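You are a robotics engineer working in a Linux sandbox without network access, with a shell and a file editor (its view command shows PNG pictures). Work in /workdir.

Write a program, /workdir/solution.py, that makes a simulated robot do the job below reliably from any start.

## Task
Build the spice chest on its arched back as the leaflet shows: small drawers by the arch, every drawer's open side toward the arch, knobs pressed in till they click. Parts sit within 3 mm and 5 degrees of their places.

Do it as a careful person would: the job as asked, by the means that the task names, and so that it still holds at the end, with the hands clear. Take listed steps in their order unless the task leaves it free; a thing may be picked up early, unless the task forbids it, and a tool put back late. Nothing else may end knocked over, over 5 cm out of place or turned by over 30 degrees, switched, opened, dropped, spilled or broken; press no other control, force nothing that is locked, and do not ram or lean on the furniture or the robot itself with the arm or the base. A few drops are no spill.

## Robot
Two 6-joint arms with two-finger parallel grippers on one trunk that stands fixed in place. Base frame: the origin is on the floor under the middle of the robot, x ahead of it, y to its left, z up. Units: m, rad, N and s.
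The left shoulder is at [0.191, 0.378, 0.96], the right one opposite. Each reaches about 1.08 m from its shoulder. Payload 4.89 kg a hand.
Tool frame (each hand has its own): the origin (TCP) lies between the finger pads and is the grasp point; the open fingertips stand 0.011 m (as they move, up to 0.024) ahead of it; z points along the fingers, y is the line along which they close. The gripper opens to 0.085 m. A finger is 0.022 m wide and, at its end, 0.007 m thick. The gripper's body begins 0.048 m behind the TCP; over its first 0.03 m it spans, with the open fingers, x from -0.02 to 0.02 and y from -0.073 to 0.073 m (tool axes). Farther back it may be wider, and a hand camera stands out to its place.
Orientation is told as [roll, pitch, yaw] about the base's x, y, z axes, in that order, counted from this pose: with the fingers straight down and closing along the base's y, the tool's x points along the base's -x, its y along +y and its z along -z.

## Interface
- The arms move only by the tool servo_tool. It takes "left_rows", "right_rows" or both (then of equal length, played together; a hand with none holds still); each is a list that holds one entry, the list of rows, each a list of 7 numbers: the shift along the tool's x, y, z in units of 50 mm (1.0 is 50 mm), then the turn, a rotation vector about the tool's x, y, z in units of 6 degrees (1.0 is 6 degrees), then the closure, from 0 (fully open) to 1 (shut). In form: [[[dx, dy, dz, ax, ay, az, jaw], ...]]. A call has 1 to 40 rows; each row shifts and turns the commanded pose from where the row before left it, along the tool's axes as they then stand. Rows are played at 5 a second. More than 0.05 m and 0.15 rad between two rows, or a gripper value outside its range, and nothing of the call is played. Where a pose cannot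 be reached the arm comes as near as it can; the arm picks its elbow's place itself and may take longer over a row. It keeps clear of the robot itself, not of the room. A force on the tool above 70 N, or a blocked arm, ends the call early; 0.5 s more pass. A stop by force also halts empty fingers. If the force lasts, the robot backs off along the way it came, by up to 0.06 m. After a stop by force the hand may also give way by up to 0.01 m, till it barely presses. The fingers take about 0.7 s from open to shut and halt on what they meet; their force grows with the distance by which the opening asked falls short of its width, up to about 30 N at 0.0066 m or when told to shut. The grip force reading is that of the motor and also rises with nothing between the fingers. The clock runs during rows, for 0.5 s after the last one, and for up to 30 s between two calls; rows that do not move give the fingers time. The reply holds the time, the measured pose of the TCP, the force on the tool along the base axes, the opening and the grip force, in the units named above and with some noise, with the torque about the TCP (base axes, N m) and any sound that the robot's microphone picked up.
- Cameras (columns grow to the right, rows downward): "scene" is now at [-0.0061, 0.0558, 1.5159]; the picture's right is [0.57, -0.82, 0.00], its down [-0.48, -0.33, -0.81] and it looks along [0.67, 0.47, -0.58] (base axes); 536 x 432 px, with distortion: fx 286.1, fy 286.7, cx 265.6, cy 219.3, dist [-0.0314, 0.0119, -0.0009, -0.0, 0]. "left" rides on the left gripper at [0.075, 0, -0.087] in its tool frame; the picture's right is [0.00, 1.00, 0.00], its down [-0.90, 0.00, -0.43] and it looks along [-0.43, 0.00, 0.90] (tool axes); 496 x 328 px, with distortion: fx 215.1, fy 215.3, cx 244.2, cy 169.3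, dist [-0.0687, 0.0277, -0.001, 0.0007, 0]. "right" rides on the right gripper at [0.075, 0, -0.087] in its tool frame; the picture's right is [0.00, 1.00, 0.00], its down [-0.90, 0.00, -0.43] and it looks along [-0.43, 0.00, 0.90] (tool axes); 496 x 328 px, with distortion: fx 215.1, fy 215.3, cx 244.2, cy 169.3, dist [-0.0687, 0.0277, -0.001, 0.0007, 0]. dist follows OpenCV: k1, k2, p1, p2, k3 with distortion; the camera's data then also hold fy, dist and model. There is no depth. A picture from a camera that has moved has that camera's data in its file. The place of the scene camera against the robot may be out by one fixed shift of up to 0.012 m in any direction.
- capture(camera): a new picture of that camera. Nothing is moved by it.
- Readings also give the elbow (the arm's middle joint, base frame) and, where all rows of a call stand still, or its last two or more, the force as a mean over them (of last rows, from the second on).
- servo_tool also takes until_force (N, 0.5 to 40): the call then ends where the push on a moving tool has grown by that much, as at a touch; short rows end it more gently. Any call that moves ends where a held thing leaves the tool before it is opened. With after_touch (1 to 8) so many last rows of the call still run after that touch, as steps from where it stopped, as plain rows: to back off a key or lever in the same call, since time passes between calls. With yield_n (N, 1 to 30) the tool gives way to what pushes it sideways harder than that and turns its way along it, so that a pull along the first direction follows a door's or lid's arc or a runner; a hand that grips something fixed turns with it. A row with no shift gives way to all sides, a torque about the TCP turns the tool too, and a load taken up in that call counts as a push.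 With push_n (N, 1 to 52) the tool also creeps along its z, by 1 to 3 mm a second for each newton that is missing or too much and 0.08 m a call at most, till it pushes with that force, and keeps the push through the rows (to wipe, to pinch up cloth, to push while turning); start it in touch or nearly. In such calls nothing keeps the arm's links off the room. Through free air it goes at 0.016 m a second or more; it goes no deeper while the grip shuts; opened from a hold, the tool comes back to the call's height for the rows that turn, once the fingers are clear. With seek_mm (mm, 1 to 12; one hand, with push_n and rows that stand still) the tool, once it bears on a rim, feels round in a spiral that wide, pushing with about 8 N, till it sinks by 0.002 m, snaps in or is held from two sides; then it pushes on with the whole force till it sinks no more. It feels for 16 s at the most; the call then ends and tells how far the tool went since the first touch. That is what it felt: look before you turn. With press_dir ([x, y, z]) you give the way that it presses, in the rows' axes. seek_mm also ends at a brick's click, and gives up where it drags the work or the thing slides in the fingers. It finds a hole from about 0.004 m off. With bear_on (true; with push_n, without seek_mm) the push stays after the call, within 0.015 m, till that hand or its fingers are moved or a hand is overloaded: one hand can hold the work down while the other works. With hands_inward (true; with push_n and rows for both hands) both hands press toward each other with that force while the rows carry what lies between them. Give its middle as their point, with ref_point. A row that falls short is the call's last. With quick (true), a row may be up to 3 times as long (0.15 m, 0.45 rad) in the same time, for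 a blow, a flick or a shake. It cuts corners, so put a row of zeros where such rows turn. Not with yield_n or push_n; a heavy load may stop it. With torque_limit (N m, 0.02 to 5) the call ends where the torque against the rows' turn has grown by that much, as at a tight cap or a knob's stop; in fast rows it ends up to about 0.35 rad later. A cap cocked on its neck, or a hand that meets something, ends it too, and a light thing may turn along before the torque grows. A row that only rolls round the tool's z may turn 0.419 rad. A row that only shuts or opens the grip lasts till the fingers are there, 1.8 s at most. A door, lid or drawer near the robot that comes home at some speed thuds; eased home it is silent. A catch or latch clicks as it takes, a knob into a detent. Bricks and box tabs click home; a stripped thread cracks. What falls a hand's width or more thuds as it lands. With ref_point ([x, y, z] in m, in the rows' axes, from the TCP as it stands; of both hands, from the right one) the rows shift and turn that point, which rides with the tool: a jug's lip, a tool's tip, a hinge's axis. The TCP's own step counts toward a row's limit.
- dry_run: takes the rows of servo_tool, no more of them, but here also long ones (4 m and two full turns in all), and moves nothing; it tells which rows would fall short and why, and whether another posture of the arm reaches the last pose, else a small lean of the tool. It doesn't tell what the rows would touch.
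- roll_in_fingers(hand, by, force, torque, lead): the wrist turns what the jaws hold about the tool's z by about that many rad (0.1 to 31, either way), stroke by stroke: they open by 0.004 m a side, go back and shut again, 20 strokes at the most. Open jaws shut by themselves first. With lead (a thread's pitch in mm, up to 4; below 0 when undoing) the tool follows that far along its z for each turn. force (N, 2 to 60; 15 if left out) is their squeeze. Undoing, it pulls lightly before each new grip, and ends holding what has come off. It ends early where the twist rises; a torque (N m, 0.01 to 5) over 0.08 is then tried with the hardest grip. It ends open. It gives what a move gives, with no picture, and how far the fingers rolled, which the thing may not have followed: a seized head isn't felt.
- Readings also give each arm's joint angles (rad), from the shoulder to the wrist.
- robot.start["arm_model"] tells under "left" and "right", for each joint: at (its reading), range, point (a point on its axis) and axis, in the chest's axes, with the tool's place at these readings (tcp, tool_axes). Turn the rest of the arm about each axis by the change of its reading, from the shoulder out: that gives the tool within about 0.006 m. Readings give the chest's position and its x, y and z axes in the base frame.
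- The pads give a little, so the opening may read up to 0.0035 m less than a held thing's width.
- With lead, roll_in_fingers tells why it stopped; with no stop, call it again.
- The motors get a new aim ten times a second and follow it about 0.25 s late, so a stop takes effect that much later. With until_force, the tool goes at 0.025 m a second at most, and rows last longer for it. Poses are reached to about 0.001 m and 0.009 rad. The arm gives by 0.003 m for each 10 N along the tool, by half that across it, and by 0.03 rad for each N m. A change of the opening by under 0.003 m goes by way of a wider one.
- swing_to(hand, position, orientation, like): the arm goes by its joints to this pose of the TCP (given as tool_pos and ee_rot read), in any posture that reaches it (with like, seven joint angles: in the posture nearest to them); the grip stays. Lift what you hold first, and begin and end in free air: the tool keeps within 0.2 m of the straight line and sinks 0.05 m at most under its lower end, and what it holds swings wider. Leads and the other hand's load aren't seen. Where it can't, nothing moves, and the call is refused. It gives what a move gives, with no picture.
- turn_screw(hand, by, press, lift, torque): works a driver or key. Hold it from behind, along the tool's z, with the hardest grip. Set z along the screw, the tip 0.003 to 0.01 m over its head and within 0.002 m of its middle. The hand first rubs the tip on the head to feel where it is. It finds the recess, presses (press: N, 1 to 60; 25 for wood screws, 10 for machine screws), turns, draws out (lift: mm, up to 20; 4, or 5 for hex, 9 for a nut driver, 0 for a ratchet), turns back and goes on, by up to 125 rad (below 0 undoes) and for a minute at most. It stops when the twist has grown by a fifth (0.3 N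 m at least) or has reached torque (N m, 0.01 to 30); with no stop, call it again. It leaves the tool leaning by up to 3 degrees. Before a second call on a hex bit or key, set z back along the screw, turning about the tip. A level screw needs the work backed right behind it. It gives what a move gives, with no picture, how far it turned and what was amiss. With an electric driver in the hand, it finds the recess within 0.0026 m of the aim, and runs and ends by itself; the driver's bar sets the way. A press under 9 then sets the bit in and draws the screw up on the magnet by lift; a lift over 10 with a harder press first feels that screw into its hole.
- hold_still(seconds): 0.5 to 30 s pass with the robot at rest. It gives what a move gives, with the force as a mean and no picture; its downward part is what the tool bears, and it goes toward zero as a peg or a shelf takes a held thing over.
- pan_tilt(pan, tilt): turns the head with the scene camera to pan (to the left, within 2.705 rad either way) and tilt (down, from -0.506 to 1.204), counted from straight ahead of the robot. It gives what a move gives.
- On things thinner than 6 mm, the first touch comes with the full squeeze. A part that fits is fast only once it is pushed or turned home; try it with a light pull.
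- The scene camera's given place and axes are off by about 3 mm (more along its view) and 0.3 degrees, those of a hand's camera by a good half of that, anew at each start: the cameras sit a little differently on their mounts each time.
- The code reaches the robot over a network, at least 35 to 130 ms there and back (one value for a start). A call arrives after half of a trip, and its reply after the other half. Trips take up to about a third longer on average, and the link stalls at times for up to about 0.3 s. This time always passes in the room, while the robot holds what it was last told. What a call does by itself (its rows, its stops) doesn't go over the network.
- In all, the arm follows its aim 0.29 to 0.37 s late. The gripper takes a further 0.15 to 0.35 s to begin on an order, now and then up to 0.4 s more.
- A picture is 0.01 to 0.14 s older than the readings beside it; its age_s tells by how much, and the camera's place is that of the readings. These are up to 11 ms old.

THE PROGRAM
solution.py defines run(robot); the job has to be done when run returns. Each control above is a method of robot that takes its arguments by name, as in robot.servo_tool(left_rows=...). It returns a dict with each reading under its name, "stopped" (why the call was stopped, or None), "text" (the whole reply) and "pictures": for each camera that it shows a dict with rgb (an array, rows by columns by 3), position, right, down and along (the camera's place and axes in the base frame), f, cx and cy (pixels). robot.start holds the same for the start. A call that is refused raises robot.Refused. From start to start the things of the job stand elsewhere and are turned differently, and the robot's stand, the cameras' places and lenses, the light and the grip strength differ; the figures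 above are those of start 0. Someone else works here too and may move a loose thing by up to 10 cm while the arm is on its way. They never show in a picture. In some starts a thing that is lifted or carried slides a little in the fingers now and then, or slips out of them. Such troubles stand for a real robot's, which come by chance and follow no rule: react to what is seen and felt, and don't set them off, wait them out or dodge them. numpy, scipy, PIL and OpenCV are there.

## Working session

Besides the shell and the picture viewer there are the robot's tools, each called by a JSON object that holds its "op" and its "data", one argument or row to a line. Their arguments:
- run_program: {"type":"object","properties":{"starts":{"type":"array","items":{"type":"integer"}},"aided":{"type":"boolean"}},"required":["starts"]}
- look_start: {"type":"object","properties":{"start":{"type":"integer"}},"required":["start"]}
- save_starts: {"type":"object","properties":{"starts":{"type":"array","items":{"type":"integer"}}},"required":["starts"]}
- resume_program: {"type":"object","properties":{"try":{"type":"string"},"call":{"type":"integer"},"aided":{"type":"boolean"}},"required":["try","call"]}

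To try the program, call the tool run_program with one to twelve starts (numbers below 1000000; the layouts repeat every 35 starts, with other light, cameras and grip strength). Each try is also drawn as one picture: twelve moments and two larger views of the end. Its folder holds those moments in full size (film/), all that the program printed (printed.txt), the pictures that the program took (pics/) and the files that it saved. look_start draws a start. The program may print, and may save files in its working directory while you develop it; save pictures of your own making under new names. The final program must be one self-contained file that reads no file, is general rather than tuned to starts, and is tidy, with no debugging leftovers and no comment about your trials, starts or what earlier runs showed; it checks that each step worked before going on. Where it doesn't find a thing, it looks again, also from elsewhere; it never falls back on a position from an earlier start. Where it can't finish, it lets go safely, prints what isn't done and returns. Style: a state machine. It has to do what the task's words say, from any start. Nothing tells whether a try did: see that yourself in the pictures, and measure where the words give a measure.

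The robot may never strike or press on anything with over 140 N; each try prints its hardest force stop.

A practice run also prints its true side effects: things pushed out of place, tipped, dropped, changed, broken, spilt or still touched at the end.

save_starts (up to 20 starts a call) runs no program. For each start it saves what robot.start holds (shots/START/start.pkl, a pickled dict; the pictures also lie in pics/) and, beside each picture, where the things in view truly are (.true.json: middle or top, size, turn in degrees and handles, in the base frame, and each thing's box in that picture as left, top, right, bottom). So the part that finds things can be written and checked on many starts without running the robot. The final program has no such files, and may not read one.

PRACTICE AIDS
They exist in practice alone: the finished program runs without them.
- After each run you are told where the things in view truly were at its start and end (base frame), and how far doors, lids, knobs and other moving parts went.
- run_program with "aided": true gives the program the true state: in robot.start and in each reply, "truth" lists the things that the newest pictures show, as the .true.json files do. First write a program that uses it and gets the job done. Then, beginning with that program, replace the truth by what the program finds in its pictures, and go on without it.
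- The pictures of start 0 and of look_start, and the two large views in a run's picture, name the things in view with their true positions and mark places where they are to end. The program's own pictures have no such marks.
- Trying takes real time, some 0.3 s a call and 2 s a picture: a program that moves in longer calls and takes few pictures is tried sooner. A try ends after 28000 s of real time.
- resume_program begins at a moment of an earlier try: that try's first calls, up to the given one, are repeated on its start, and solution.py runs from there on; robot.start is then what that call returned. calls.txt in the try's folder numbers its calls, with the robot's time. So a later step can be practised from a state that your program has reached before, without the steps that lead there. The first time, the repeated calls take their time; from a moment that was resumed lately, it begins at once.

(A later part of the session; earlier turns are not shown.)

```bash
cd /workdir && cat dev/src/10_geometry.py dev/src/20_parts.py dev/src/30_arms.py
```

```text
import functools
import itertools
from collections import Counter, namedtuple

import cv2
import numpy as np
from scipy.linalg import block_diag
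from scipy.optimize import linear_sum_assignment
from scipy.spatial.transform import Rotation

# --------------------------------------------------------------------------------------
# Geometry. A pose is a 4 x 4 matrix; a box is a pose and three half sizes.
# --------------------------------------------------------------------------------------

MM = 0.001
X, Y, UP = np.eye(3)
SIGNS = np.array(list(itertools.product((-1.0, 1.0), repeat=3)))


def norm(v):
    return np.linalg.norm(v, axis=-1)


def unit(v):
    v = np.asarray(v, float)
    return v / np.maximum(norm(v), 1e-12)[..., None]


def turn(vector):
    return cv2.Rodrigues(np.asarray(vector, float))[0]


def rotvec(R):
    return Rotation.from_matrix(R[:3, :3]).as_rotvec()


def pose(p=(0, 0, 0), R=np.eye(3)):
    T = np.eye(4)
    T[:3, :3], T[:3, 3] = R, p
    return T


def flat_pose(x, y, z, yaw=0.0):
    return pose((x, y, z), turn(UP * yaw))


def spun(T, angle):
    return T @ flat_pose(0, 0, 0, angle)


def inv(T):
    return pose(-T[:3, :3].T @ T[:3, 3], T[:3, :3].T)


def apply(T, points):
    return np.asarray(points) @ T[:3, :3].T + T[:3, 3]


def local(T, points):
    return (np.asarray(points) - T[:3, 3]) @ T[:3, :3]


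def shifted(T, by):
    return pose(T[:3, 3] + by, T[:3, :3])


def at_height(T, z):
    return shifted(T, UP * (z - T[2, 3]))


def turned_about(T, point, vector):
    return pose(point, turn(vector)) @ pose(-np.asarray(point)) @ T


def heading(v):
    return float(np.arctan2(v[1], v[0]))


def direction(azimuth):
    return np.array([np.cos(azimuth), np.sin(azimuth), 0.0])


def wrap(angle):
    return (angle + np.pi) % (2 * np.pi) - np.pi


def angle_between(a, b):
    return float(np.arccos(np.clip(unit(a) @ unit(b), -1, 1)))


def cross(a, b):
    return np.array([a[1] * b[2] - a[2] * b[1], a[2] * b[0] - a[0] * b[2], a[0] * b[1] - a[1] * b[0]])


def swing(a, b):
    """The shortest rotation vector that takes direction a to direction b."""
    return unit(cross(a, b)) * angle_between(a, b)


def axes(z, y):
    """The rotation with this z axis and with its y axis as near to y as may be."""
    z = unit(z)
    x = unit(cross(y, z))
    return np.column_stack([x, cross(z, x), z])


def bar(a, b, half_x, half_y, y=Y):
    """The box that runs from point a to point b."""
    a, b = np.asarray(a, float), np.asarray(b, float)
    return pose((a + b) / 2, axes(b - a, y)), np.array([half_x, half_y, norm(b - a) / 2])


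def moved_boxes(T, boxes):
    return [(T @ B, half) for B, half in boxes]


def corners(boxes):
    return np.vstack([apply(T, SIGNS * half) for T, half in boxes])


def box_points(boxes, spacing):
    """Points that cover the faces of the boxes."""
    out = []
    for T, half in boxes:
        ticks = [np.linspace(-1, 1, int(np.ceil(2 * h / spacing)) + 1) for h in half]
        grid = np.stack(np.meshgrid(*ticks), -1).reshape(-1, 3)
        out.append(apply(T, grid[np.abs(grid).max(1) > 0.999] * half))
    return np.vstack(out)


def clearance(boxes, others, enough=0.05):
    """The least gap between two sets of boxes, by separating axes; negative in overlap."""
    if not boxes or not others:
        return enough
    (A, a), (B, b) = (map(np.array, zip(*group)) for group in (boxes, others))
    i, j = np.nonzero(norm(A[:, None, :3, 3] - B[:, :3, 3]) < norm(a)[:, None] + norm(b) + enough)
    U, V = A[i, :3, :3], B[j, :3, :3]
    skew = np.cross(U[..., None], V[:, :, None], axis=1).reshape(-1, 3, 9) + 1e-9
    ways = unit(np.concatenate([U, V, skew], 2).transpose(0, 2, 1))
    apart = np.abs(ways @ (A[i] - B[j])[:, :3, 3:])
    gaps = apart - np.abs(ways @ U) @ a[i, :, None] - np.abs(ways @ V) @ b[j, :, None]
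    return gaps.max(1).min(initial=enough)


def hidden(eye, points, boxes):
    """Which points lie well within a box, or have one between them and the eye."""
    if not boxes:
        return np.zeros(len(points), bool)
    T, half = map(np.array, zip(*boxes))
    start = T[:, :3, :3].transpose(0, 2, 1) @ (np.transpose(points) - T[:, :3, 3:])
    ray = T[:, :3, :3].transpose(0, 2, 1) @ (eye[:, None] - T[:, :3, 3:]) - start + 1e-12
    middle, within = -start / ray, (half[..., None] - 0.3 * MM) / np.abs(ray)
    enter, leave = (middle - within).max(1), (middle + within).min(1)
    return ((enter < leave) & (leave * norm(eye - points) > 2 * MM) & (enter < 1)).any(0)


# --------------------------------------------------------------------------------------
# The parts. A part's frame lies in its middle: x along it, z up as it sits in the chest,
# and grooves, sockets or the open side toward +y. The chest's frame lies on the back's
# upper face, midway between the dowels, with y toward the arch.
# --------------------------------------------------------------------------------------

DEPTH = 70 * MM  # of the carcass, its boards and the drawers
BACK_THICKNESS = 9 * MM
DOWEL_X, DOWEL_Y, DOWEL_HEIGHT = 100 * MM, 31 * MM, 12 * MM
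RACK_FLOOR, RACK_HEIGHT = 6 * MM, 16 * MM
BEVEL_HEIGHT, BEVEL_WIDTH = 4, 1.5  # mm
STEM_LENGTH, KNOB_HEAD = 10 * MM, 9 * MM  # the head's middle lies so far above the knob's


def rectangle(half_x, half_y):
    return [(-half_x, half_y), (-half_x, -half_y), (half_x, -half_y), (half_x, half_y)]


def hole(x, y, radius):
    return [(x + radius * np.cos(a), y - radius * np.sin(a)) for a in np.arange(12) * np.pi / 6]


class Shape:
    """A part's bounding box and its edges, sampled to points. Sizes are given in mm."""

    def __init__(self, name, material, size, middle=(0, 0, 0)):
        self.name, self.material = name, material
        self.half = np.array(size) * MM / 2
        self.boxes = [(pose(np.array(middle) * MM), self.half)]
        # For each sample: its point, the edge's direction, then for both faces that meet
        # there the normal and the way across the face to its far edge.
        self.edges = np.zeros((0, 6, 3))

    def edges_from(self, eye):
        return self.edges

    def add_edge(self, a, b, *faces):
        count = max(1, round(norm(b - a) / 3))
        for t in (np.arange(count) + 0.5) / count:
            row = [(a + t * (b - a)) * MM, unit(b - a), faces[0], faces[1] * MM, faces[2], faces[3] * MM]
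            self.edges = np.concatenate([self.edges, [row]])

    def add_prism(self, outline, low, high, top=True, bottom=True, uprights=True):
        """An upright prism; the outline runs with the wood on its left."""
        points = np.column_stack([outline, np.zeros(len(outline))])
        for a, b, c in zip(points, np.roll(points, -1, 0), np.roll(points, -2, 0)):
            out, next_out = cross(unit(b - a), UP), cross(unit(c - b), UP)
            if top:
                self.add_edge(a + high * UP, b + high * UP, UP, -9 * out, out, (low - high) * UP)
            if bottom:
                self.add_edge(a + low * UP, b + low * UP, -UP, -9 * out, out, (high - low) * UP)
            if uprights and cross(out, next_out)[2] > 0.5:
                self.add_edge(b + low * UP, b + high * UP, out, a - b, next_out, c - b)
        return self

    def add_bevel(self, end):
        """The upper (+1) or lower (-1) end of a box that is bevelled all round there."""
        half = self.half / MM
        points = np.column_stack([rectangle(*half[:2]), np.full(4, end * (half[2] - BEVEL_HEIGHT))])
        for a, b in zip(points, np.roll(points, -1, 0)):
            out = cross(unit(b - a), UP)
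            slope = end * BEVEL_HEIGHT * UP - BEVEL_WIDTH * out
            normal = unit(BEVEL_HEIGHT * out + end * BEVEL_WIDTH * UP)
            self.add_edge(a, b, out, -9 * end * UP, normal, 3 * slope)
            self.add_edge(a + slope, b + slope, end * UP, -9 * out, normal, -3 * slope)
        return self


class Turned(Shape):
    """A part turned on a lathe; its edges are its outline as it shows from the eye."""

    def __init__(self, name, material, profile):
        z, radius = np.array(profile, float).T
        super().__init__(name, material, (2 * radius.max(), 2 * radius.max(), np.ptp(z)))
        self.z = np.linspace(z[0], z[-1], 61) * MM
        self.radius = np.interp(self.z, z * MM, radius * MM)

    def edges_from(self, eye):
        sight = unit(eye)
        aside = unit(cross(UP, sight) + 1e-9)
        upward, onward = cross(sight, aside), cross(UP, aside)
        sine, cosine = upward[2], np.copysign(max(abs(sight[2]), 0.07), sight[2])
        middle, extent = self.z * sine, self.radius * abs(cosine)
        low, high = (middle - extent).min(), (middle + extent).max()
        levels = low + (high - low) * (1 - np.cos(np.linspace(0.08, np.pi - 0.08, 22))) / 2
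        offsets = (levels[:, None] - middle) / cosine
        widths = np.sqrt(np.maximum(self.radius ** 2 - offsets ** 2, 0))
        widest = np.arange(len(levels)), widths.argmax(1)
        spine = np.outer(self.z[widest[1]], UP) + np.outer(offsets[widest], onward)
        flank = np.outer(widths[widest], aside)
        points = np.vstack([spine + flank, (spine - flank)[::-1]])
        inward = unit(np.cross(sight, np.roll(points, -1, 0) - np.roll(points, 1, 0)))
        front = np.broadcast_to(sight, points.shape)
        return np.stack([points, np.cross(inward, sight), front, 9 * MM * inward, -front, 9 * MM * inward], 1)


def board_shape(name, length, shoulders, thickness, notches=(), end=0):
    """Notches are (middle, width at the face, width at the bottom, depth)."""
    outline = rectangle(shoulders / 2, thickness / 2)
    for x, mouth, bottom, deep in sorted(notches, reverse=True):
        y = thickness / 2
        outline += [(x + mouth / 2, y), (x + bottom / 2, y - deep), (x - bottom / 2, y - deep), (x - mouth / 2, y)]
    shape = Shape(name, "cherry", (length, thickness, 70))
    shape.add_prism(outline, -35, 35, uprights=end < thickness)
    if end:
        shape.add_prism(rectangle(length / 2, end / 2), -31, 31, top=False, bottom=False)
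    return shape


def box_shape(name, size, holes, bevel=0):
    x, y, z = np.array(size) / 2
    shape = Shape(name, "pine", size).add_prism(rectangle(x, y), bevel - z, z, bottom=not bevel)
    for at in holes:
        shape.add_prism(hole(at, 0, 4.8), -z, z, bottom=False, uprights=False)
    return shape.add_bevel(-1) if bevel else shape


def back_shape():
    radius = (106 ** 2 + 34 ** 2) / (2 * 34)
    angles = np.linspace(1, -1, 25) * np.arcsin(106 / radius)
    arch = [(radius * np.sin(a), 110 - radius * (1 - np.cos(a))) for a in angles]
    shape = Shape("arched back", "cherry", (212, 186, 9), middle=(0, 17, -4.5))
    shape.add_prism([(-106, -76), (106, -76)] + arch, -9, 0, uprights=False)
    for x, y in rectangle(DOWEL_X, DOWEL_Y):
        shape.boxes.append(bar((x, y, 0), (x, y, DOWEL_HEIGHT), 3 * MM, 3 * MM))
    return shape.add_prism(hole(0, 94, 4.8), -9, 0, bottom=False, uprights=False)


GROOVES = [(x, 8.6, 8.6, 3) for x in (-32.67, 32.67)]
BACK = back_shape()
SIDE = board_shape("side", 152, 152, 12, [(-62, 7.6, 10.8, 6), (0, 10.6, 10.6, 4), (62, 7.6, 10.8, 6)])
SIDE.add_prism(hole(-31, 0, 3.4), -35, -20, top=False, uprights=False)
SIDE.add_prism(hole(31, 0, 3.4), -35, -20, top=False, uprights=False)
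PLAIN = board_shape("plain dovetailed board", 199, 187, 12, end=10)
GROOVED = board_shape("grooved dovetailed board", 199, 187, 12, GROOVES, end=10)
SHELF = board_shape("shelf", 195, 191, 10, GROOVES, end=10)
DIVIDER = Shape("divider", "cherry", (56, 8, 70)).add_prism(rectangle(28, 4), -31, 31, top=False, bottom=False)
DIVIDER.add_bevel(1).add_bevel(-1)
WIDE = box_shape("wide drawer", (186, 50, 70), [0], BEVEL_HEIGHT)
SMALL = box_shape("small drawer", (56, 50, 70), [0], BEVEL_HEIGHT)
BLOCK = box_shape("knob block", (190, 48, 22), [-67.5, -22.5, 22.5, 67.5])
KNOB = Turned("knob", "walnut", [(-15, 3.7), (-13, 4.5), (-5.2, 4.5), (-5, 7.5), (-1.5, 5.4), (2, 5.4),
                                 (5.5, 9.8), (9, 10.5), (12.5, 10), (14.2, 7.5), (15, 3)])
BOARDS = (SIDE, PLAIN, GROOVED, SHELF, DIVIDER)
DRAWERS = (WIDE, SMALL)
# The ways round that a part's box looks the same: as it is, and turned over about x, y and z.
FLIPS = [np.diag([*signs, 1.0]) for signs in ((1, 1, 1), (1, -1, -1), (-1, 1, -1), (-1, -1, 1))]
WRONG_FLIPS = {SIDE: [1, 2, 3], GROOVED: [1, 3], SHELF: [1, 3], WIDE: [1, 2, 3], SMALL: [1, 2, 3]}

# entry: how far above home the part engages; touch: the push (N) that it takes without turning in the fingers
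Place = namedtuple("Place", "shape x y z spins entry touch")
QUARTER = np.pi / 2
DRAWER_PLACES = [Place(SMALL, x * 65.33 * MM, 30.5 * MM, DEPTH / 2, (0,), DEPTH, 4) for x in (-1, 1, 0)]
DRAWER_PLACES.append(Place(WIDE, 0, -30.5 * MM, DEPTH / 2, (0,), DEPTH, 2.5))
LEAFLET = [Place(SIDE, DOWEL_X, 0, DEPTH / 2, (QUARTER,), DOWEL_HEIGHT, 8),
           Place(SIDE, -DOWEL_X, 0, DEPTH / 2, (-QUARTER,), DOWEL_HEIGHT, 8),
           Place(PLAIN, 0, -62 * MM, DEPTH / 2, (0, np.pi), DEPTH, 2.5),
           Place(GROOVED, 0, 62 * MM, DEPTH / 2, (np.pi,), DEPTH, 2.5),
           Place(SHELF, 0, 0, DEPTH / 2, (0,), DEPTH, 2.5),
           *(Place(DIVIDER, x * 32.67 * MM, 30.5 * MM, DEPTH / 2, (QUARTER, -QUARTER), DEPTH, 4) for x in (-1, 1)),
           *DRAWER_PLACES,
           *(Place(KNOB, drawer.x, drawer.y, DEPTH + KNOB.half[2] - STEM_LENGTH,
                   tuple(np.arange(16) * np.pi / 8), STEM_LENGTH, 4) for drawer in DRAWER_PLACES)]
KIT = Counter([BACK, BLOCK] + [place.shape for place in LEAFLET])


def place_poses(back_pose, place):
    return [back_pose @ flat_pose(place.x, place.y, place.z, spin) for spin in place.spins]


class Part:
    """A shape and where it was last seen. It moves with its carrier: a hand or the back."""

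    def __init__(self, shape, T):
        self.shape, self.offset, self.carrier = shape, T, None
        self.evidence = np.zeros(len(FLIPS))  # for each way round that it may be

    @property
    def T(self):
        return self.carrier.T @ self.offset if self.carrier else self.offset

    @T.setter
    def T(self, T):
        self.offset = inv(self.carrier.T) @ T if self.carrier else T

    def ride(self, carrier):
        self.carrier, self.T = carrier, self.T

    @property
    def p(self):
        return self.T[:3, 3]

    @property
    def boxes(self):
        return moved_boxes(self.T, self.shape.boxes)

    @property
    def certainty(self):
        """How much more speaks for the part being this way round than any wrong one."""
        return self.evidence[0] - self.evidence[WRONG_FLIPS.get(self.shape, [])].max(initial=-np.inf)


def boxes_of(parts, *but):
    return [box for part in parts if part not in but for box in part.boxes]


# --------------------------------------------------------------------------------------
# The arms: kinematics, the room that they take up, and motion.
# --------------------------------------------------------------------------------------

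OPEN = 0.085
FINGERS_DOWN = np.diag([-1.0, 1.0, -1.0])
CAMERA_ALONG = unit([-0.4297, 0, 0.903])
CAMERA = pose((0.075, 0, -0.087), np.column_stack([Y, cross(CAMERA_ALONG, Y), CAMERA_ALONG]))
CLEAR_SIGHT = unit([-0.24, 0, 0.97])  # tool axes: the middle of what the fingers leave free
LINKS = 6  # the last of an arm's boxes, which stand for its links
ROW_SHIFT, ROW_TURN = 0.05, np.radians(6)


def fingertip(width):
    """How far the fingertips stand ahead of the TCP at this opening."""
    return min(0.024, np.sqrt(0.0572 ** 2 - (width / 2 - 0.005) ** 2) - 0.0321)


@functools.lru_cache(maxsize=None)
def hand_boxes(width):
    """The gripper, its camera and the wrist, in the tool frame."""
    tip, gap = fingertip(width), width / 2
    boxes = [bar((0, 0, -0.062), (0, 0, -0.1), 0.036, 0.045),
             bar((0, 0, -0.1), (0, 0, -0.2), 0.04, 0.04),
             (CAMERA @ pose((0, 0, -0.014)), np.array([0.03, 0.018, 0.014]))]
    elbow = 0.056 + 0.25 * gap, -0.055 - 0.55 * gap
    links = [((gap + 0.0038, tip), (gap + 0.0038, tip - 0.038), 0.011, 0.0038),
             ((gap + 0.009, tip - 0.016), (gap + 0.016, tip - 0.05), 0.0135, 0.005),
             ((gap + 0.015, tip - 0.036), (gap + 0.015, tip - 0.058), 0.018, 0.015),
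             ((gap + 0.008, tip - 0.045), (0.013, -0.083), 0.0195, 0.007),
             ((gap + 0.024, tip - 0.048), elbow, 0.0135, 0.009),
             (elbow, (0.03, -0.092), 0.0135, 0.009)]
    for side in (-1, 1):
        for a, b, half_x, half_y in links:
            boxes.append(bar((0, side * a[0], a[1]), (0, side * b[0], b[1]), half_x, half_y))
    return boxes


class Arm:
    """One arm with its hand; its link lengths come from the robot's own arm model."""

    def __init__(self, rig, name):
        self.rig, self.name = rig, name
        self.jaw = 0.0
        self.mount = np.eye(4)  # correction of the hand camera's given place
        self.cast = np.zeros(3)  # that camera's colour cast, as logarithms
        model = rig.readings["arm_model"][name]
        point, axis, tcp = (np.array(model[key]) for key in ("point", "axis", "tcp"))
        across = axis[1]
        self.base = point[0] + rig.readings["chest position"]
        self.upper = norm(np.cross(point[3] - point[1], across))
        self.fore = norm(np.cross(point[4] - point[3], across))
        self.wrist = abs((tcp - point[5]) @ axis[5])
        self.tool = abs((tcp - point[5]) @ axis[6])
        self.offset = (point[5] - point[0]) @ across

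    def read(self, what):
        return self.rig.readings[f"{self.name}_{what}"]

    @property
    def T(self):
        R = Rotation.from_euler("xyz", self.read("ee_rot")).as_matrix()
        return pose(self.read("tool_pos"), R @ FINGERS_DOWN)

    @property
    def width(self):
        return self.read("gripper_width")

    @property
    def other(self):
        return self.rig.right if self is self.rig.left else self.rig.left

    def bearing(self, point):
        return heading(np.asarray(point) - self.base)

    def wrist_frame(self, p, z):
        """The wrist's centre, the normal of the arm's plane and the last link but one."""
        centre = p - self.tool * z
        d = centre - self.base
        azimuth = heading(d) - np.arcsin(np.clip(self.offset / np.hypot(d[0], d[1]), -1, 1))
        across = direction(azimuth + np.pi / 2)
        return centre, across, unit(cross(z, across))

    def posture(self, T):
        """Spare reach (m), the last joint's angle, and nearness to the wrist's singularity."""
        z = T[:3, 2]
        centre, across, link = self.wrist_frame(T[:3, 3], z)
        stretch = norm(centre - self.wrist * link - self.offset * across - self.base)
        spin = np.arctan2(cross(link, T[:3, 0]) @ z, -link @ T[:3, 0])
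        return self.upper + self.fore - stretch, spin, abs(z @ across)

    def reaches(self, T, spare=0.008, askew=0.8):
        left, spin, singular = self.posture(T)
        radius = norm((T[:3, 3] - self.tool * T[:3, 2] - self.base)[:2])
        return spare <= left < 0.54 and radius > 0.28 and abs(spin) < 2.93 and singular < askew

    def within_reach(self, T, spare=0.012):
        """The pose, drawn toward the shoulder as far as it must be."""
        return shifted(T, -1.2 * max(0, spare - self.posture(T)[0]) * direction(self.bearing(T[:3, 3])))

    def boxes(self, T=None, width=None):
        """The hand and the arm's links in the base frame."""
        T = self.T if T is None else T
        width = self.width if width is None else width
        z = T[:3, 2]
        centre, across, link = self.wrist_frame(T[:3, 3], z)
        knuckle = centre - self.wrist * link
        inward = self.offset * across
        span = knuckle - inward - self.base
        d = norm(span)
        along = (d * d + self.upper ** 2 - self.fore ** 2) / (2 * d)
        rise = np.sqrt(max(self.upper ** 2 - along ** 2, 0))
        elbow = self.base + unit(span) * along + cross(unit(span), across) * rise
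        return moved_boxes(T, hand_boxes(round(width, 3))) + [
            bar(centre + 0.06 * z, centre - 0.06 * z, 0.042, 0.042, link),
            bar(centre, knuckle - 0.06 * link, 0.042, 0.042, across),
            bar(knuckle, knuckle - 1.4 * inward, 0.042, 0.042, UP),
            bar(knuckle - inward, elbow, 0.045, 0.045, across),
            bar(elbow - 0.4 * inward, elbow + 1.5 * inward, 0.062, 0.062, UP),
            bar(elbow + inward, self.base + inward, 0.058, 0.058, across)]

    def line(self, A, B, step):
        """Poses from A to B, at most one row apart; the last joint stays within its range."""
        spin_a, spin_b = self.posture(A)[1], self.posture(B)[1]
        tilt = swing(A[:3, 2], B[:3, 2])

        def between(t):
            p, z = A[:3, 3] * (1 - t) + B[:3, 3] * t, turn(tilt * t) @ A[:3, 2]
            x = turn(-z * (spin_a * (1 - t) + spin_b * t)) @ -self.wrist_frame(p, z)[2]
            return pose(p, axes(z, cross(z, x)))

        count = max(1, int(np.ceil(norm(B[:3, 3] - A[:3, 3]) / step)))
        while True:
            poses = [between(i / count) for i in range(count + 1)]
            worst = max(norm(rotvec(inv(a) @ b)) for a, b in zip(poses, poses[1:]))
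            if worst <= 0.14 or count > 400:
                return poses[1:]
            count = max(count + 1, int(count * worst / 0.14))

    def path(self, goals, step=0.045):
        poses = [self.T]
        for goal in goals:
            poses += self.line(poses[-1], goal, step)
        return poses

    def rows(self, goals, step=0.045):
        poses = self.path(goals, step)
        steps = [inv(a) @ b for a, b in zip(poses, poses[1:])]
        return [[*(D[:3, 3] / ROW_SHIFT).tolist(), *(rotvec(D) / ROW_TURN).tolist(), self.jaw]
                for D in steps]

    def still(self, count):
        return [[0.0] * 6 + [self.jaw]] * count

    def move(self, *goals, step=0.045, rest=0, **options):
        """Goes through the goals in straight lines. Tells why it was stopped, or None."""
        return self.rig.play({self: self.rows(goals, step) + self.still(rest)}, **options)

    def settle(self, goal, points=((0, 0, 0),), within=0.7 * MM, tries=4):
        """Corrects the pose till these points of the tool frame are over their places."""
        for _ in range(tries):
            error = apply(goal, points) - apply(self.T, points)
            if norm(error * (1, 1, 0.5)).max() < within:
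                break
            self.move(goal)

    def set_jaw(self, width):
        self.jaw = float(np.clip(1 - width / OPEN, 0, 1))

    def grip(self, width):
        self.set_jaw(width)
        self.rig.play({self: self.still(2)})

    def looking(self, target, distance, azimuth, elevation):
        """The tool pose whose camera sees the target along this azimuth, downward by elevation."""
        pitch = elevation - np.arctan2(CLEAR_SIGHT[2], -CLEAR_SIGHT[0])
        R = turn(UP * azimuth) @ turn(Y * pitch) @ FINGERS_DOWN
        return pose(target - R @ (distance * CLEAR_SIGHT + CAMERA[:3, 3]), R)


class Rig:
    """The robot: both arms, the cameras and the newest readings."""

    def __init__(self, robot):
        self.robot, self.readings = robot, robot.start
        self.heard = ""
        self.left, self.right = Arm(self, "left"), Arm(self, "right")
        self.arms = (self.left, self.right)

    def play(self, rows, **options):
        """Plays the rows of one or both arms. Tells why it was stopped, or None."""
        count = max(map(len, rows.values()))
        rows = {arm: own + arm.still(count - len(own)) for arm, own in rows.items()}
        for first in range(0, count, 40):
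            call = {f"{arm.name}_rows": [own[first:first + 40]] for arm, own in rows.items()}
            self.readings = self.robot.servo_tool(**call, **options)
            self.heard += str(self.readings.get("heard", ""))
            if self.readings["stopped"]:
                break
        return self.readings["stopped"]

    def views(self):
        return [self.view(arm) for arm in self.arms]

    def view(self, arm=None):
        """A new picture from this arm's hand camera, or from the scene camera."""
        camera = arm.name if arm else "scene"
        picture = self.robot.capture(camera=camera)["pictures"][camera]
        return View(picture, arm, self.left.boxes() + self.right.boxes())
```

```bash
cd /workdir && cat dev/src/40_views.py dev/src/50_fitting.py dev/src/60_bench.py
```

```text
# --------------------------------------------------------------------------------------
# Pictures.
# --------------------------------------------------------------------------------------

CHERRY_HUE = np.array([0.44, 0, -0.38])  # logarithms of red, green and blue over green


def ramp(value, low, high):
    return np.clip((value - low) / (high - low), 0, 1)


class View:
    """A picture with its camera, what the robot hides in it, and a map of each material."""

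    def __init__(self, picture, arm, robot_boxes):
        self.arm = arm
        self.rgb = np.asarray(picture["rgb"], np.float32)
        self.linear = (self.rgb / 255) ** 2.2
        self.size = np.array(self.rgb.shape[1::-1])
        self.focal = np.array([picture["f"], picture.get("fy", picture["f"])])
        self.centre = np.array([picture["cx"], picture["cy"]])
        self.distortion = np.array(picture.get("dist", np.zeros(5)), float)
        self.given = pose(picture["position"], axes(picture["along"], picture["down"]))
        if arm:
            self.given = arm.T @ CAMERA
        self.free = 1 - self.cover(robot_boxes, 3)
        self.tones = np.log(cv2.GaussianBlur(self.rgb, (0, 0), 0.6) + 6)
        red, green, blue = np.moveaxis(self.tones - np.float32(arm.cast if arm else 0), 2, 0)
        warmth = red - green - 0.4 * (green - blue)
        self.maps = {
            "cherry": ramp(warmth, 0.1, 0.22),
            "walnut": ramp(warmth, 0.025, 0.115) * ramp(-warmth, -0.3, -0.24) * ramp(-red, -5.4, -5.15),
            "pine": ramp(green, 4.4, 4.8) * ramp(-warmth, -0.2, -0.1) * ramp(red - green, -0.05, -0.01),
        }

    @property
    def T(self):
        return self.given @ self.arm.mount if self.arm else self.given

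    @property
    def eye(self):
        return self.T[:3, 3]

    def pixels(self, q):
        """Pixels of points given in the camera's own frame."""
        depth = np.maximum(q[..., 2], 1e-4)
        x, y = q[..., 0] / depth, q[..., 1] / depth
        shrink = np.minimum(1, 4 / np.sqrt(x * x + y * y + 1e-12))
        x, y = x * shrink, y * shrink
        r = np.minimum(x * x + y * y, 3)
        k1, k2, p1, p2, k3 = self.distortion
        gain = 1 + r * (k1 + r * (k2 + r * k3))
        u = x * gain + 2 * p1 * x * y + p2 * (r + 2 * x * x)
        v = y * gain + 2 * p2 * x * y + p1 * (r + 2 * y * y)
        return np.stack([u, v], -1) * self.focal + self.centre

    def project(self, points):
        return self.pixels(local(self.T, points))

    def rays(self, uv):
        """The directions, in the base frame, in which these pixels look."""
        flat = cv2.undistortPoints(((uv - self.centre) / self.focal).reshape(-1, 1, 2), np.eye(3), self.distortion)
        return unit(np.insert(flat.reshape(uv.shape), 2, 1, -1)) @ self.T[:3, :3].T

    def cover(self, boxes, grow):
        """A picture that is 1 where the boxes show, grown by so many pixels."""
        mask = np.zeros(self.rgb.shape[:2], np.uint8)
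        for box in boxes:
            q = local(self.T, box_points([box], box[1].max() / 2))
            uv = self.pixels(q[q[:, 2] > 0.015])
            if len(uv) > 2:
                cv2.fillConvexPoly(mask, cv2.convexHull(uv.round().astype(np.int32)), 1)
        return cv2.dilate(mask, np.ones((2 * grow + 1,) * 2, np.uint8)).astype(np.float32)


def sample(image, uv, smooth=cv2.INTER_LINEAR):
    """The image's values at these pixels; 0 outside of it."""
    values = np.zeros(uv.shape[:-1] + image.shape[2:], image.dtype)
    for first in range(0, len(uv), 30000):
        where, out = uv[first:first + 30000].astype(np.float32), values[first:first + 30000]
        out[:] = cv2.remap(image, where.reshape(len(where), -1, 2), None, smooth).reshape(out.shape)
    return values


def colour_cast(views, back):
    """By how much the back's face differs in these views from the usual hue of cherry."""
    points = apply(back.T, np.mgrid[-8:9, -6:8, :1].reshape(3, -1).T * 0.01)
    casts = [np.zeros(3)]
    for view in views:
        uv = view.project(points)
        tones = sample(view.tones, uv)[(sample(view.free, uv) > 0.99) & (sample(view.rgb, uv).max(1) < 250)]
        casts += list(tones - tones[:, 1:2] - CHERRY_HUE)
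    return np.clip(np.median(casts, 0), -0.1, 0.1)


# --------------------------------------------------------------------------------------
# Fitting the parts' edges to pictures.
# --------------------------------------------------------------------------------------

EDGE_NOISE = 1.0  # pixels
VIEW_SPREAD = np.diag(np.repeat([0.3 * MM, 0.001], 3))
MOUNT_SPREAD = np.diag(np.repeat([3 * MM, 0.005], 3))


def visible_edges(part, view, blockers):
    """The part's edge samples that show clearly: points, pixels, normals, inward signs."""
    edges = part.shape.edges_from(local(part.T, view.eye)) @ part.T[:3, :3].T
    points = edges[:, 0] + part.p
    uv = view.project(points)
    facing = np.einsum("nfk,nk->nf", edges[:, (2, 4)], unit(view.eye - points)) > 0
    faint = facing.all(1) & ((edges[:, 2] * edges[:, 4]).sum(1) > 0.8)
    keep = facing.any(1) & ~faint & (uv > 6).all(1) & (uv < view.size - 7).all(1)
    edges, points, uv, facing = edges[keep], points[keep], uv[keep], facing[keep]
    if not len(points):
        return points, uv, uv, np.zeros(0)
    along = view.project(points + MM * edges[:, 1]) - uv
    normal = unit(along)[:, ::-1] * (1, -1)
    across = view.project(points[:, None] + edges[:, (3, 5)]) - uv[:, None]
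    breadth = np.einsum("nfk,nk->nf", across, normal) * facing
    sliver = ((np.abs(breadth) > 0.3) & (np.abs(breadth) < 2.2)).any(1)
    widest = breadth[np.arange(len(uv)), np.abs(breadth).argmax(1)]
    end_on = np.abs((edges[:, 1] * unit(view.eye - points)).sum(1)) > 0.95
    blockers = list(blockers) + part.boxes * (part.shape is not KNOB)
    keep = ~sliver & ~end_on & (sample(view.free, uv) > 0.99) & ~hidden(view.eye, points, blockers)
    return points[keep], uv[keep], normal[keep], np.sign(widest[keep])


def find_edges(view, material, uv, normal, inward, reach):
    """How far along each normal the picture's edge lies, and how clear it is (0 to 1)."""
    steps = np.arange(-reach - 2, reach + 2.1, 0.5)
    line = uv[:, None] + steps[:, None] * normal[:, None]
    aside = 0.6 * normal[:, None, ::-1] * (1, -1)
    profile = sum(sample(view.linear, line + s * aside, cv2.INTER_CUBIC) for s in (-1, 1)) / 2
    slope = norm(profile[:, 2:] - profile[:, :-2])
    level = np.maximum(profile, 0) + 0.004
    contrast = norm((level[:, 6:] - level[:, :-6]) / (level[:, 6:] + level[:, :-6]))
    before, here, after = slope[:, 1:-3], slope[:, 2:-2], slope[:, 3:-1]
    behind = line[:, 3:-3] + 2 * (inward[:, None] * normal)[:, None]
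    wood = sample(view.maps[material], behind)
    clear = ramp(contrast, 0.07, 0.35) * (0.25 + 0.75 * wood) * ((here >= before) & (here > after))
    best = np.arange(len(uv)), (clear * np.exp(-0.5 * (steps[3:-3] / reach) ** 2)).argmax(1)
    bend = np.minimum(before[best] - 2 * here[best] + after[best], -1e-9)
    return steps[3:-3][best[1]] + np.clip(0.25 * (before[best] - after[best]) / bend, -0.5, 0.5), clear[best]


def small_motion(v):
    return pose(v[:3], turn(v[3:]))


def fit(loose, views, fixed=(), blockers=(), reaches=(5, 3, 1.5, 1.5), calibrate=()):
    """Moves parts till their edges lie on those in the pictures.

    `loose` maps each part to how far it may be off. `fixed` parts steady the pictures and
    their carriers. The cameras of the arms in `calibrate` are refitted as well.
    """
    parts = list(loose) + list(fixed)
    spreads = {**loose, **dict.fromkeys(views, VIEW_SPREAD), **dict.fromkeys(calibrate, MOUNT_SPREAD)}
    column = {thing: np.arange(6 * i, 6 * i + 6) for i, thing in enumerate(spreads)}
    total = np.zeros(6 * len(spreads))
    for reach in reaches:
        terms = []
        for view, part in itertools.product(views, parts):
            points, uv, normal, inward = visible_edges(part, view, [*blockers, *boxes_of(parts, part)])
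            if len(points) < 4:
                continue
            q = local(view.T, points)
            pull = np.einsum("nak,nk->na", view.pixels(q[:, None] + 1e-5 * np.eye(3)) - uv[:, None], normal) / 1e-5
            slopes = dict.fromkeys((view, view.arm), -np.hstack([pull, np.cross(q, pull)]))
            pull = pull @ view.T[:3, :3].T
            for body in loose.keys() & {part, part.carrier}:
                slopes[body] = np.hstack([pull, np.cross(points - body.p, pull)])
            things = [thing for thing in slopes if thing in column]
            terms.append((np.concatenate([column[thing] for thing in things]),
                          np.hstack([slopes[thing] @ spreads[thing] for thing in things]),
                          *find_edges(view, part.shape.material, uv, normal, inward, reach)))
        change = np.zeros(len(total))
        for scale in (1, 0.5, 0.3, 0.25):
            H, b = np.eye(len(total)), -total
            for own, J, offset, clear in terms:
                weight = clear / (1 + ((J @ change[own] - offset) / (scale * reach)) ** 2) ** 2 / EDGE_NOISE ** 2
                H[np.ix_(own, own)] += (J.T * weight) @ J
                b[own] += J.T @ (weight * offset)
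            change = np.linalg.solve(H, b)
        for part in loose:
            total[column[part]] += change[column[part]]
            part.T = pose(part.p) @ small_motion(loose[part] @ change[column[part]]) @ pose(-part.p) @ part.T
        for arm in calibrate:
            total[column[arm]] += change[column[arm]]
            arm.mount = arm.mount @ small_motion(MOUNT_SPREAD @ change[column[arm]])


class Support(namedtuple("Support", "share count")):
    """The share of a part's visible edge samples that the pictures bear out, and their number."""

    @property
    def score(self):
        return (self.share - 0.45) * self.count


def support(part, views, blockers=()):
    hits = []
    for view in views:
        points, uv, normal, inward = visible_edges(part, view, blockers)
        if len(points):
            offset, clear = find_edges(view, part.shape.material, uv, normal, inward, 1.5)
            hits += list(ramp(clear, 0, 0.5) * ramp(-np.abs(offset), -1.5, -0.5))
    return Support(float(sum(hits) / (len(hits) + 3)), len(hits))


def on_bench(shift=0.02, lift=1.5 * MM, tilt=0.004):
    """How far a part that stands on something level may be off."""
    return np.diag([shift, shift, lift, tilt, tilt, 10 * shift])


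def anyhow():
    """How far a part that lies or leans in any way may be off."""
    return on_bench(0.02, 0.02, 0.2)


def in_hand(arm):
    """How far a part between two flat pads may be off."""
    R = arm.T[:3, :3]
    return block_diag(R, R) @ np.diag([3 * MM, 0.4 * MM, 3 * MM, 0.01, 0.05, 0.008])


# --------------------------------------------------------------------------------------
# The bench: what is known of the things on it, and moving the arms among them.
# --------------------------------------------------------------------------------------

ROOM = 12 * MM  # kept free around a travelling hand and its load
SAG = 25 * MM  # by which a load that slides in the fingers may come to hang lower


class Trouble(Exception):
    """A step did not work out."""


class Bench:
    def __init__(self, rig):
        self.rig = rig
        self.frame = np.eye(4)  # on the table top amid the kit, with x away from the robot
        self.parts = []  # all that was found, be it loose, in a hand or built in
        self.rack = []  # its box, once it is known
        self.outline = np.zeros((0, 3))  # points that are known to lie over the table
        self.unseen = []  # boxes over what has not been looked at yet

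    @property
    def back(self):
        return next((part for part in self.parts if part.shape is BACK), None)

    @property
    def z(self):
        return self.frame[2, 3]

    @property
    def missing(self):
        return KIT - Counter(part.shape for part in self.parts)

    @property
    def built(self):
        return self.carried_by(self.back) if self.back else []

    def loose(self, *shapes):
        return [part for part in self.carried_by(None) if part.shape in shapes]

    def carried_by(self, carrier):
        return [part for part in self.parts if part.carrier is carrier]

    def others(self, *parts):
        return boxes_of(self.parts, *parts)

    def add(self, part):
        self.parts.append(part)
        self.outline = np.vstack([self.outline, corners(part.boxes[:1])])

    @property
    def extent(self):
        """The least and the greatest x and y, in the bench's frame, at which things were seen."""
        points = local(self.frame, np.vstack([self.outline, self.frame[:3, 3]]))[:, :2]
        return points.min(0), points.max(0)

    def on_table(self, points, margin):
        (low, high), points = self.extent, local(self.frame, points)[:, :2]
        return (points > low + margin).all() and (points < high - margin).all()

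    def surroundings(self):
        """The table, the rack, and fences behind and beside the kit, where other things stand."""
        high = self.extent[1]
        fences = [(pose((0.1, 0, -0.05)), np.array([0.33, 1.2, 0.05])),
                  (pose((high[0] + 0.185, 0, 0)), np.array([0.1, 1.2, 0.3])),
                  (pose((0, max(high[1], 0.35) + 0.35, 0)), np.array([1, 0.1, 1]))]
        return moved_boxes(self.frame, fences) + self.rack + self.unseen

    def obstacles(self, arm, but=()):
        return self.surroundings() + self.others(*self.carried_by(arm), *but)

    def body(self, arm, T):
        """The arm and its load with the tool at T; an empty hand is as open as it was told to be."""
        load = [Part(part.shape, T @ part.offset) for part in self.carried_by(arm)]
        return arm.boxes(T, arm.width if load else OPEN * (1 - arm.jaw)) + boxes_of(load)

    def route(self, arm, goal, room):
        """Waypoints to the goal that keep this far from everything, as soon as the ends allow; or None."""
        if clearance(self.body(arm, goal), arm.other.boxes()) < ROOM:
            return None
        start, obstacles = arm.T, self.obstacles(arm) + arm.other.boxes()
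        ends = [(T[:3, 3], clearance(self.body(arm, T), obstacles) - MM) for T in (start, goal)]

        def free(T):
            needed = min(room, *(gap + 0.3 * max(0, norm(T[:3, 3] - p) - 0.06) for p, gap in ends))
            return arm.reaches(T, 0, 0.88) and clearance(self.body(arm, T), obstacles) > needed

        def clear(A, B):
            return all(map(free, arm.line(A, B, 0.025)))

        def around(T):
            inward, away = -direction(arm.bearing(T[:3, 3])), direction(heading((T - arm.other.T)[:3, 3]))
            top = max(start[2, 3], goal[2, 3]) - T[2, 3]
            shifts = [UP * (top + lift) + inward * by
                      for lift, by in ((0, 0), (0.04, 0), (0, 0.1), (0.1, 0), (0.1, 0.15), (0.2, 0), (0.25, 0.2))]
            shifts += [0.1 * away, 0.12 * (away + inward), 0.1 * (away + UP), -0.1 * T[:3, 2]]
            return [T] + [arm.within_reach(shifted(T, shift)) for shift in shifts]

        if clear(start, goal):
            return [goal]
        ways = itertools.product([T for T in around(start) if clear(start, T)],
                                 [T for T in around(goal) if clear(T, goal)], [goal])
        ways = sorted(ways, key=lambda way: norm(np.diff([T[:3, 3] for T in (start, *way)], axis=0)).sum())
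        return next((way for way in ways if clear(*way[:2])), None)

    def follow(self, arm, goal, rest=0):
        """Takes the hand to the goal if there is a free way, and tells whether there was."""
        load = self.carried_by(arm)
        route = (load and self.route(arm, goal, ROOM + SAG)) or self.route(arm, goal, ROOM)
        if route:
            stopped = arm.move(*route, step=0.03 if load else 0.045, rest=rest)
            if stopped or norm(arm.T[:3, 3] - goal[:3, 3]) > 0.015:
                raise Trouble(f"the {arm.name} arm stopped on its way: {stopped or 'it fell short'}")
        return bool(route)

    def attain(self, arm, goal, rest=0):
        """Like `follow`, but empty hands draw back first if they have to."""
        if self.follow(arm, goal, rest):
            return True
        for hand in (arm.other, arm, arm.other):
            if not self.carried_by(hand) and self.park(hand) and self.follow(arm, goal, rest):
                return True
        return False

    def go(self, arm, goal, rest=0):
        if not self.attain(arm, goal, rest):
            raise Trouble(f"there is no free way for the {arm.name} arm")

    def park(self, arm):
        """Takes the hand to its own side, if it can; one with a load stays over the table."""
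        point = apply(self.frame, (-0.05, 0.3 if arm is self.rig.left else -0.42, 0.2))
        goal = pose(point, turn(UP * arm.bearing(point)) @ FINGERS_DOWN)
        if not self.carried_by(arm):
            goal = at_height(pose(arm.base - 0.45 * goal[:3, 0], goal[:3, :3]), self.z + 0.3)
        return norm(goal[:3, 3] - arm.T[:3, 3]) < 0.02 or self.follow(arm, arm.within_reach(goal))

    def vantages(self, arm, target, distance, azimuths, elevation, avoid=()):
        """Free poses that have the target in view, first those that are most like the one asked for."""
        avoid = list(avoid) + (arm.other.boxes() if self.carried_by(arm.other) else [])
        obstacles = self.obstacles(arm) + avoid
        blockers = [(T, half) for T, half in self.others() + avoid if (np.abs(local(T, target)) > half).any()]
        changes = itertools.product(np.arange(-8, 9) * 0.25, (0, -0.15, 0.15, -0.35, 0.35, -0.6), (1, 1.3, 1.7))
        for aside, steeper, farther in sorted(changes, key=lambda c: abs(c[0]) + 2 * abs(c[1]) + 1.5 * c[2]):
            for azimuth in azimuths:
                T = arm.looking(target, distance * farther, azimuth + aside, elevation + steeper)
                if (arm.reaches(T, 0.015) and not hidden((T @ CAMERA)[:3, 3], [target], blockers)[0]
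                        and clearance(arm.boxes(T, OPEN), obstacles) > 1.5 * ROOM):
                    yield T

    def look(self, arm, *sight, **more):
        """Takes an open hand's camera to a vantage. Gives its view in a list, which may be empty."""
        for T in itertools.islice(self.vantages(arm, *sight, **more), 0, 16, 5):
            arm.set_jaw(OPEN)
            if self.attain(arm, T, rest=1):
                return [self.rig.view(arm)]
        return []

    def look_round(self, target, distance, askew):
        """Views of the target from three sides."""
        arm, views = self.free_arm(target), []
        if norm((arm.other.T[:3, 3] - target)[:2]) < 0.2:
            self.park(arm.other)
        for azimuth, elevation in ((-0.7, 0.9), (0, 1.25), (0.7, 0.9)):
            views += self.look(arm, target, distance, [arm.bearing(target) + azimuth + askew], elevation)
        return views

    def nearest_arm(self, point):
        return min(self.rig.arms, key=lambda arm: norm(arm.base - point))

    def free_arm(self, point):
        arm = self.nearest_arm(point)
        return arm.other if self.carried_by(arm) else arm
```

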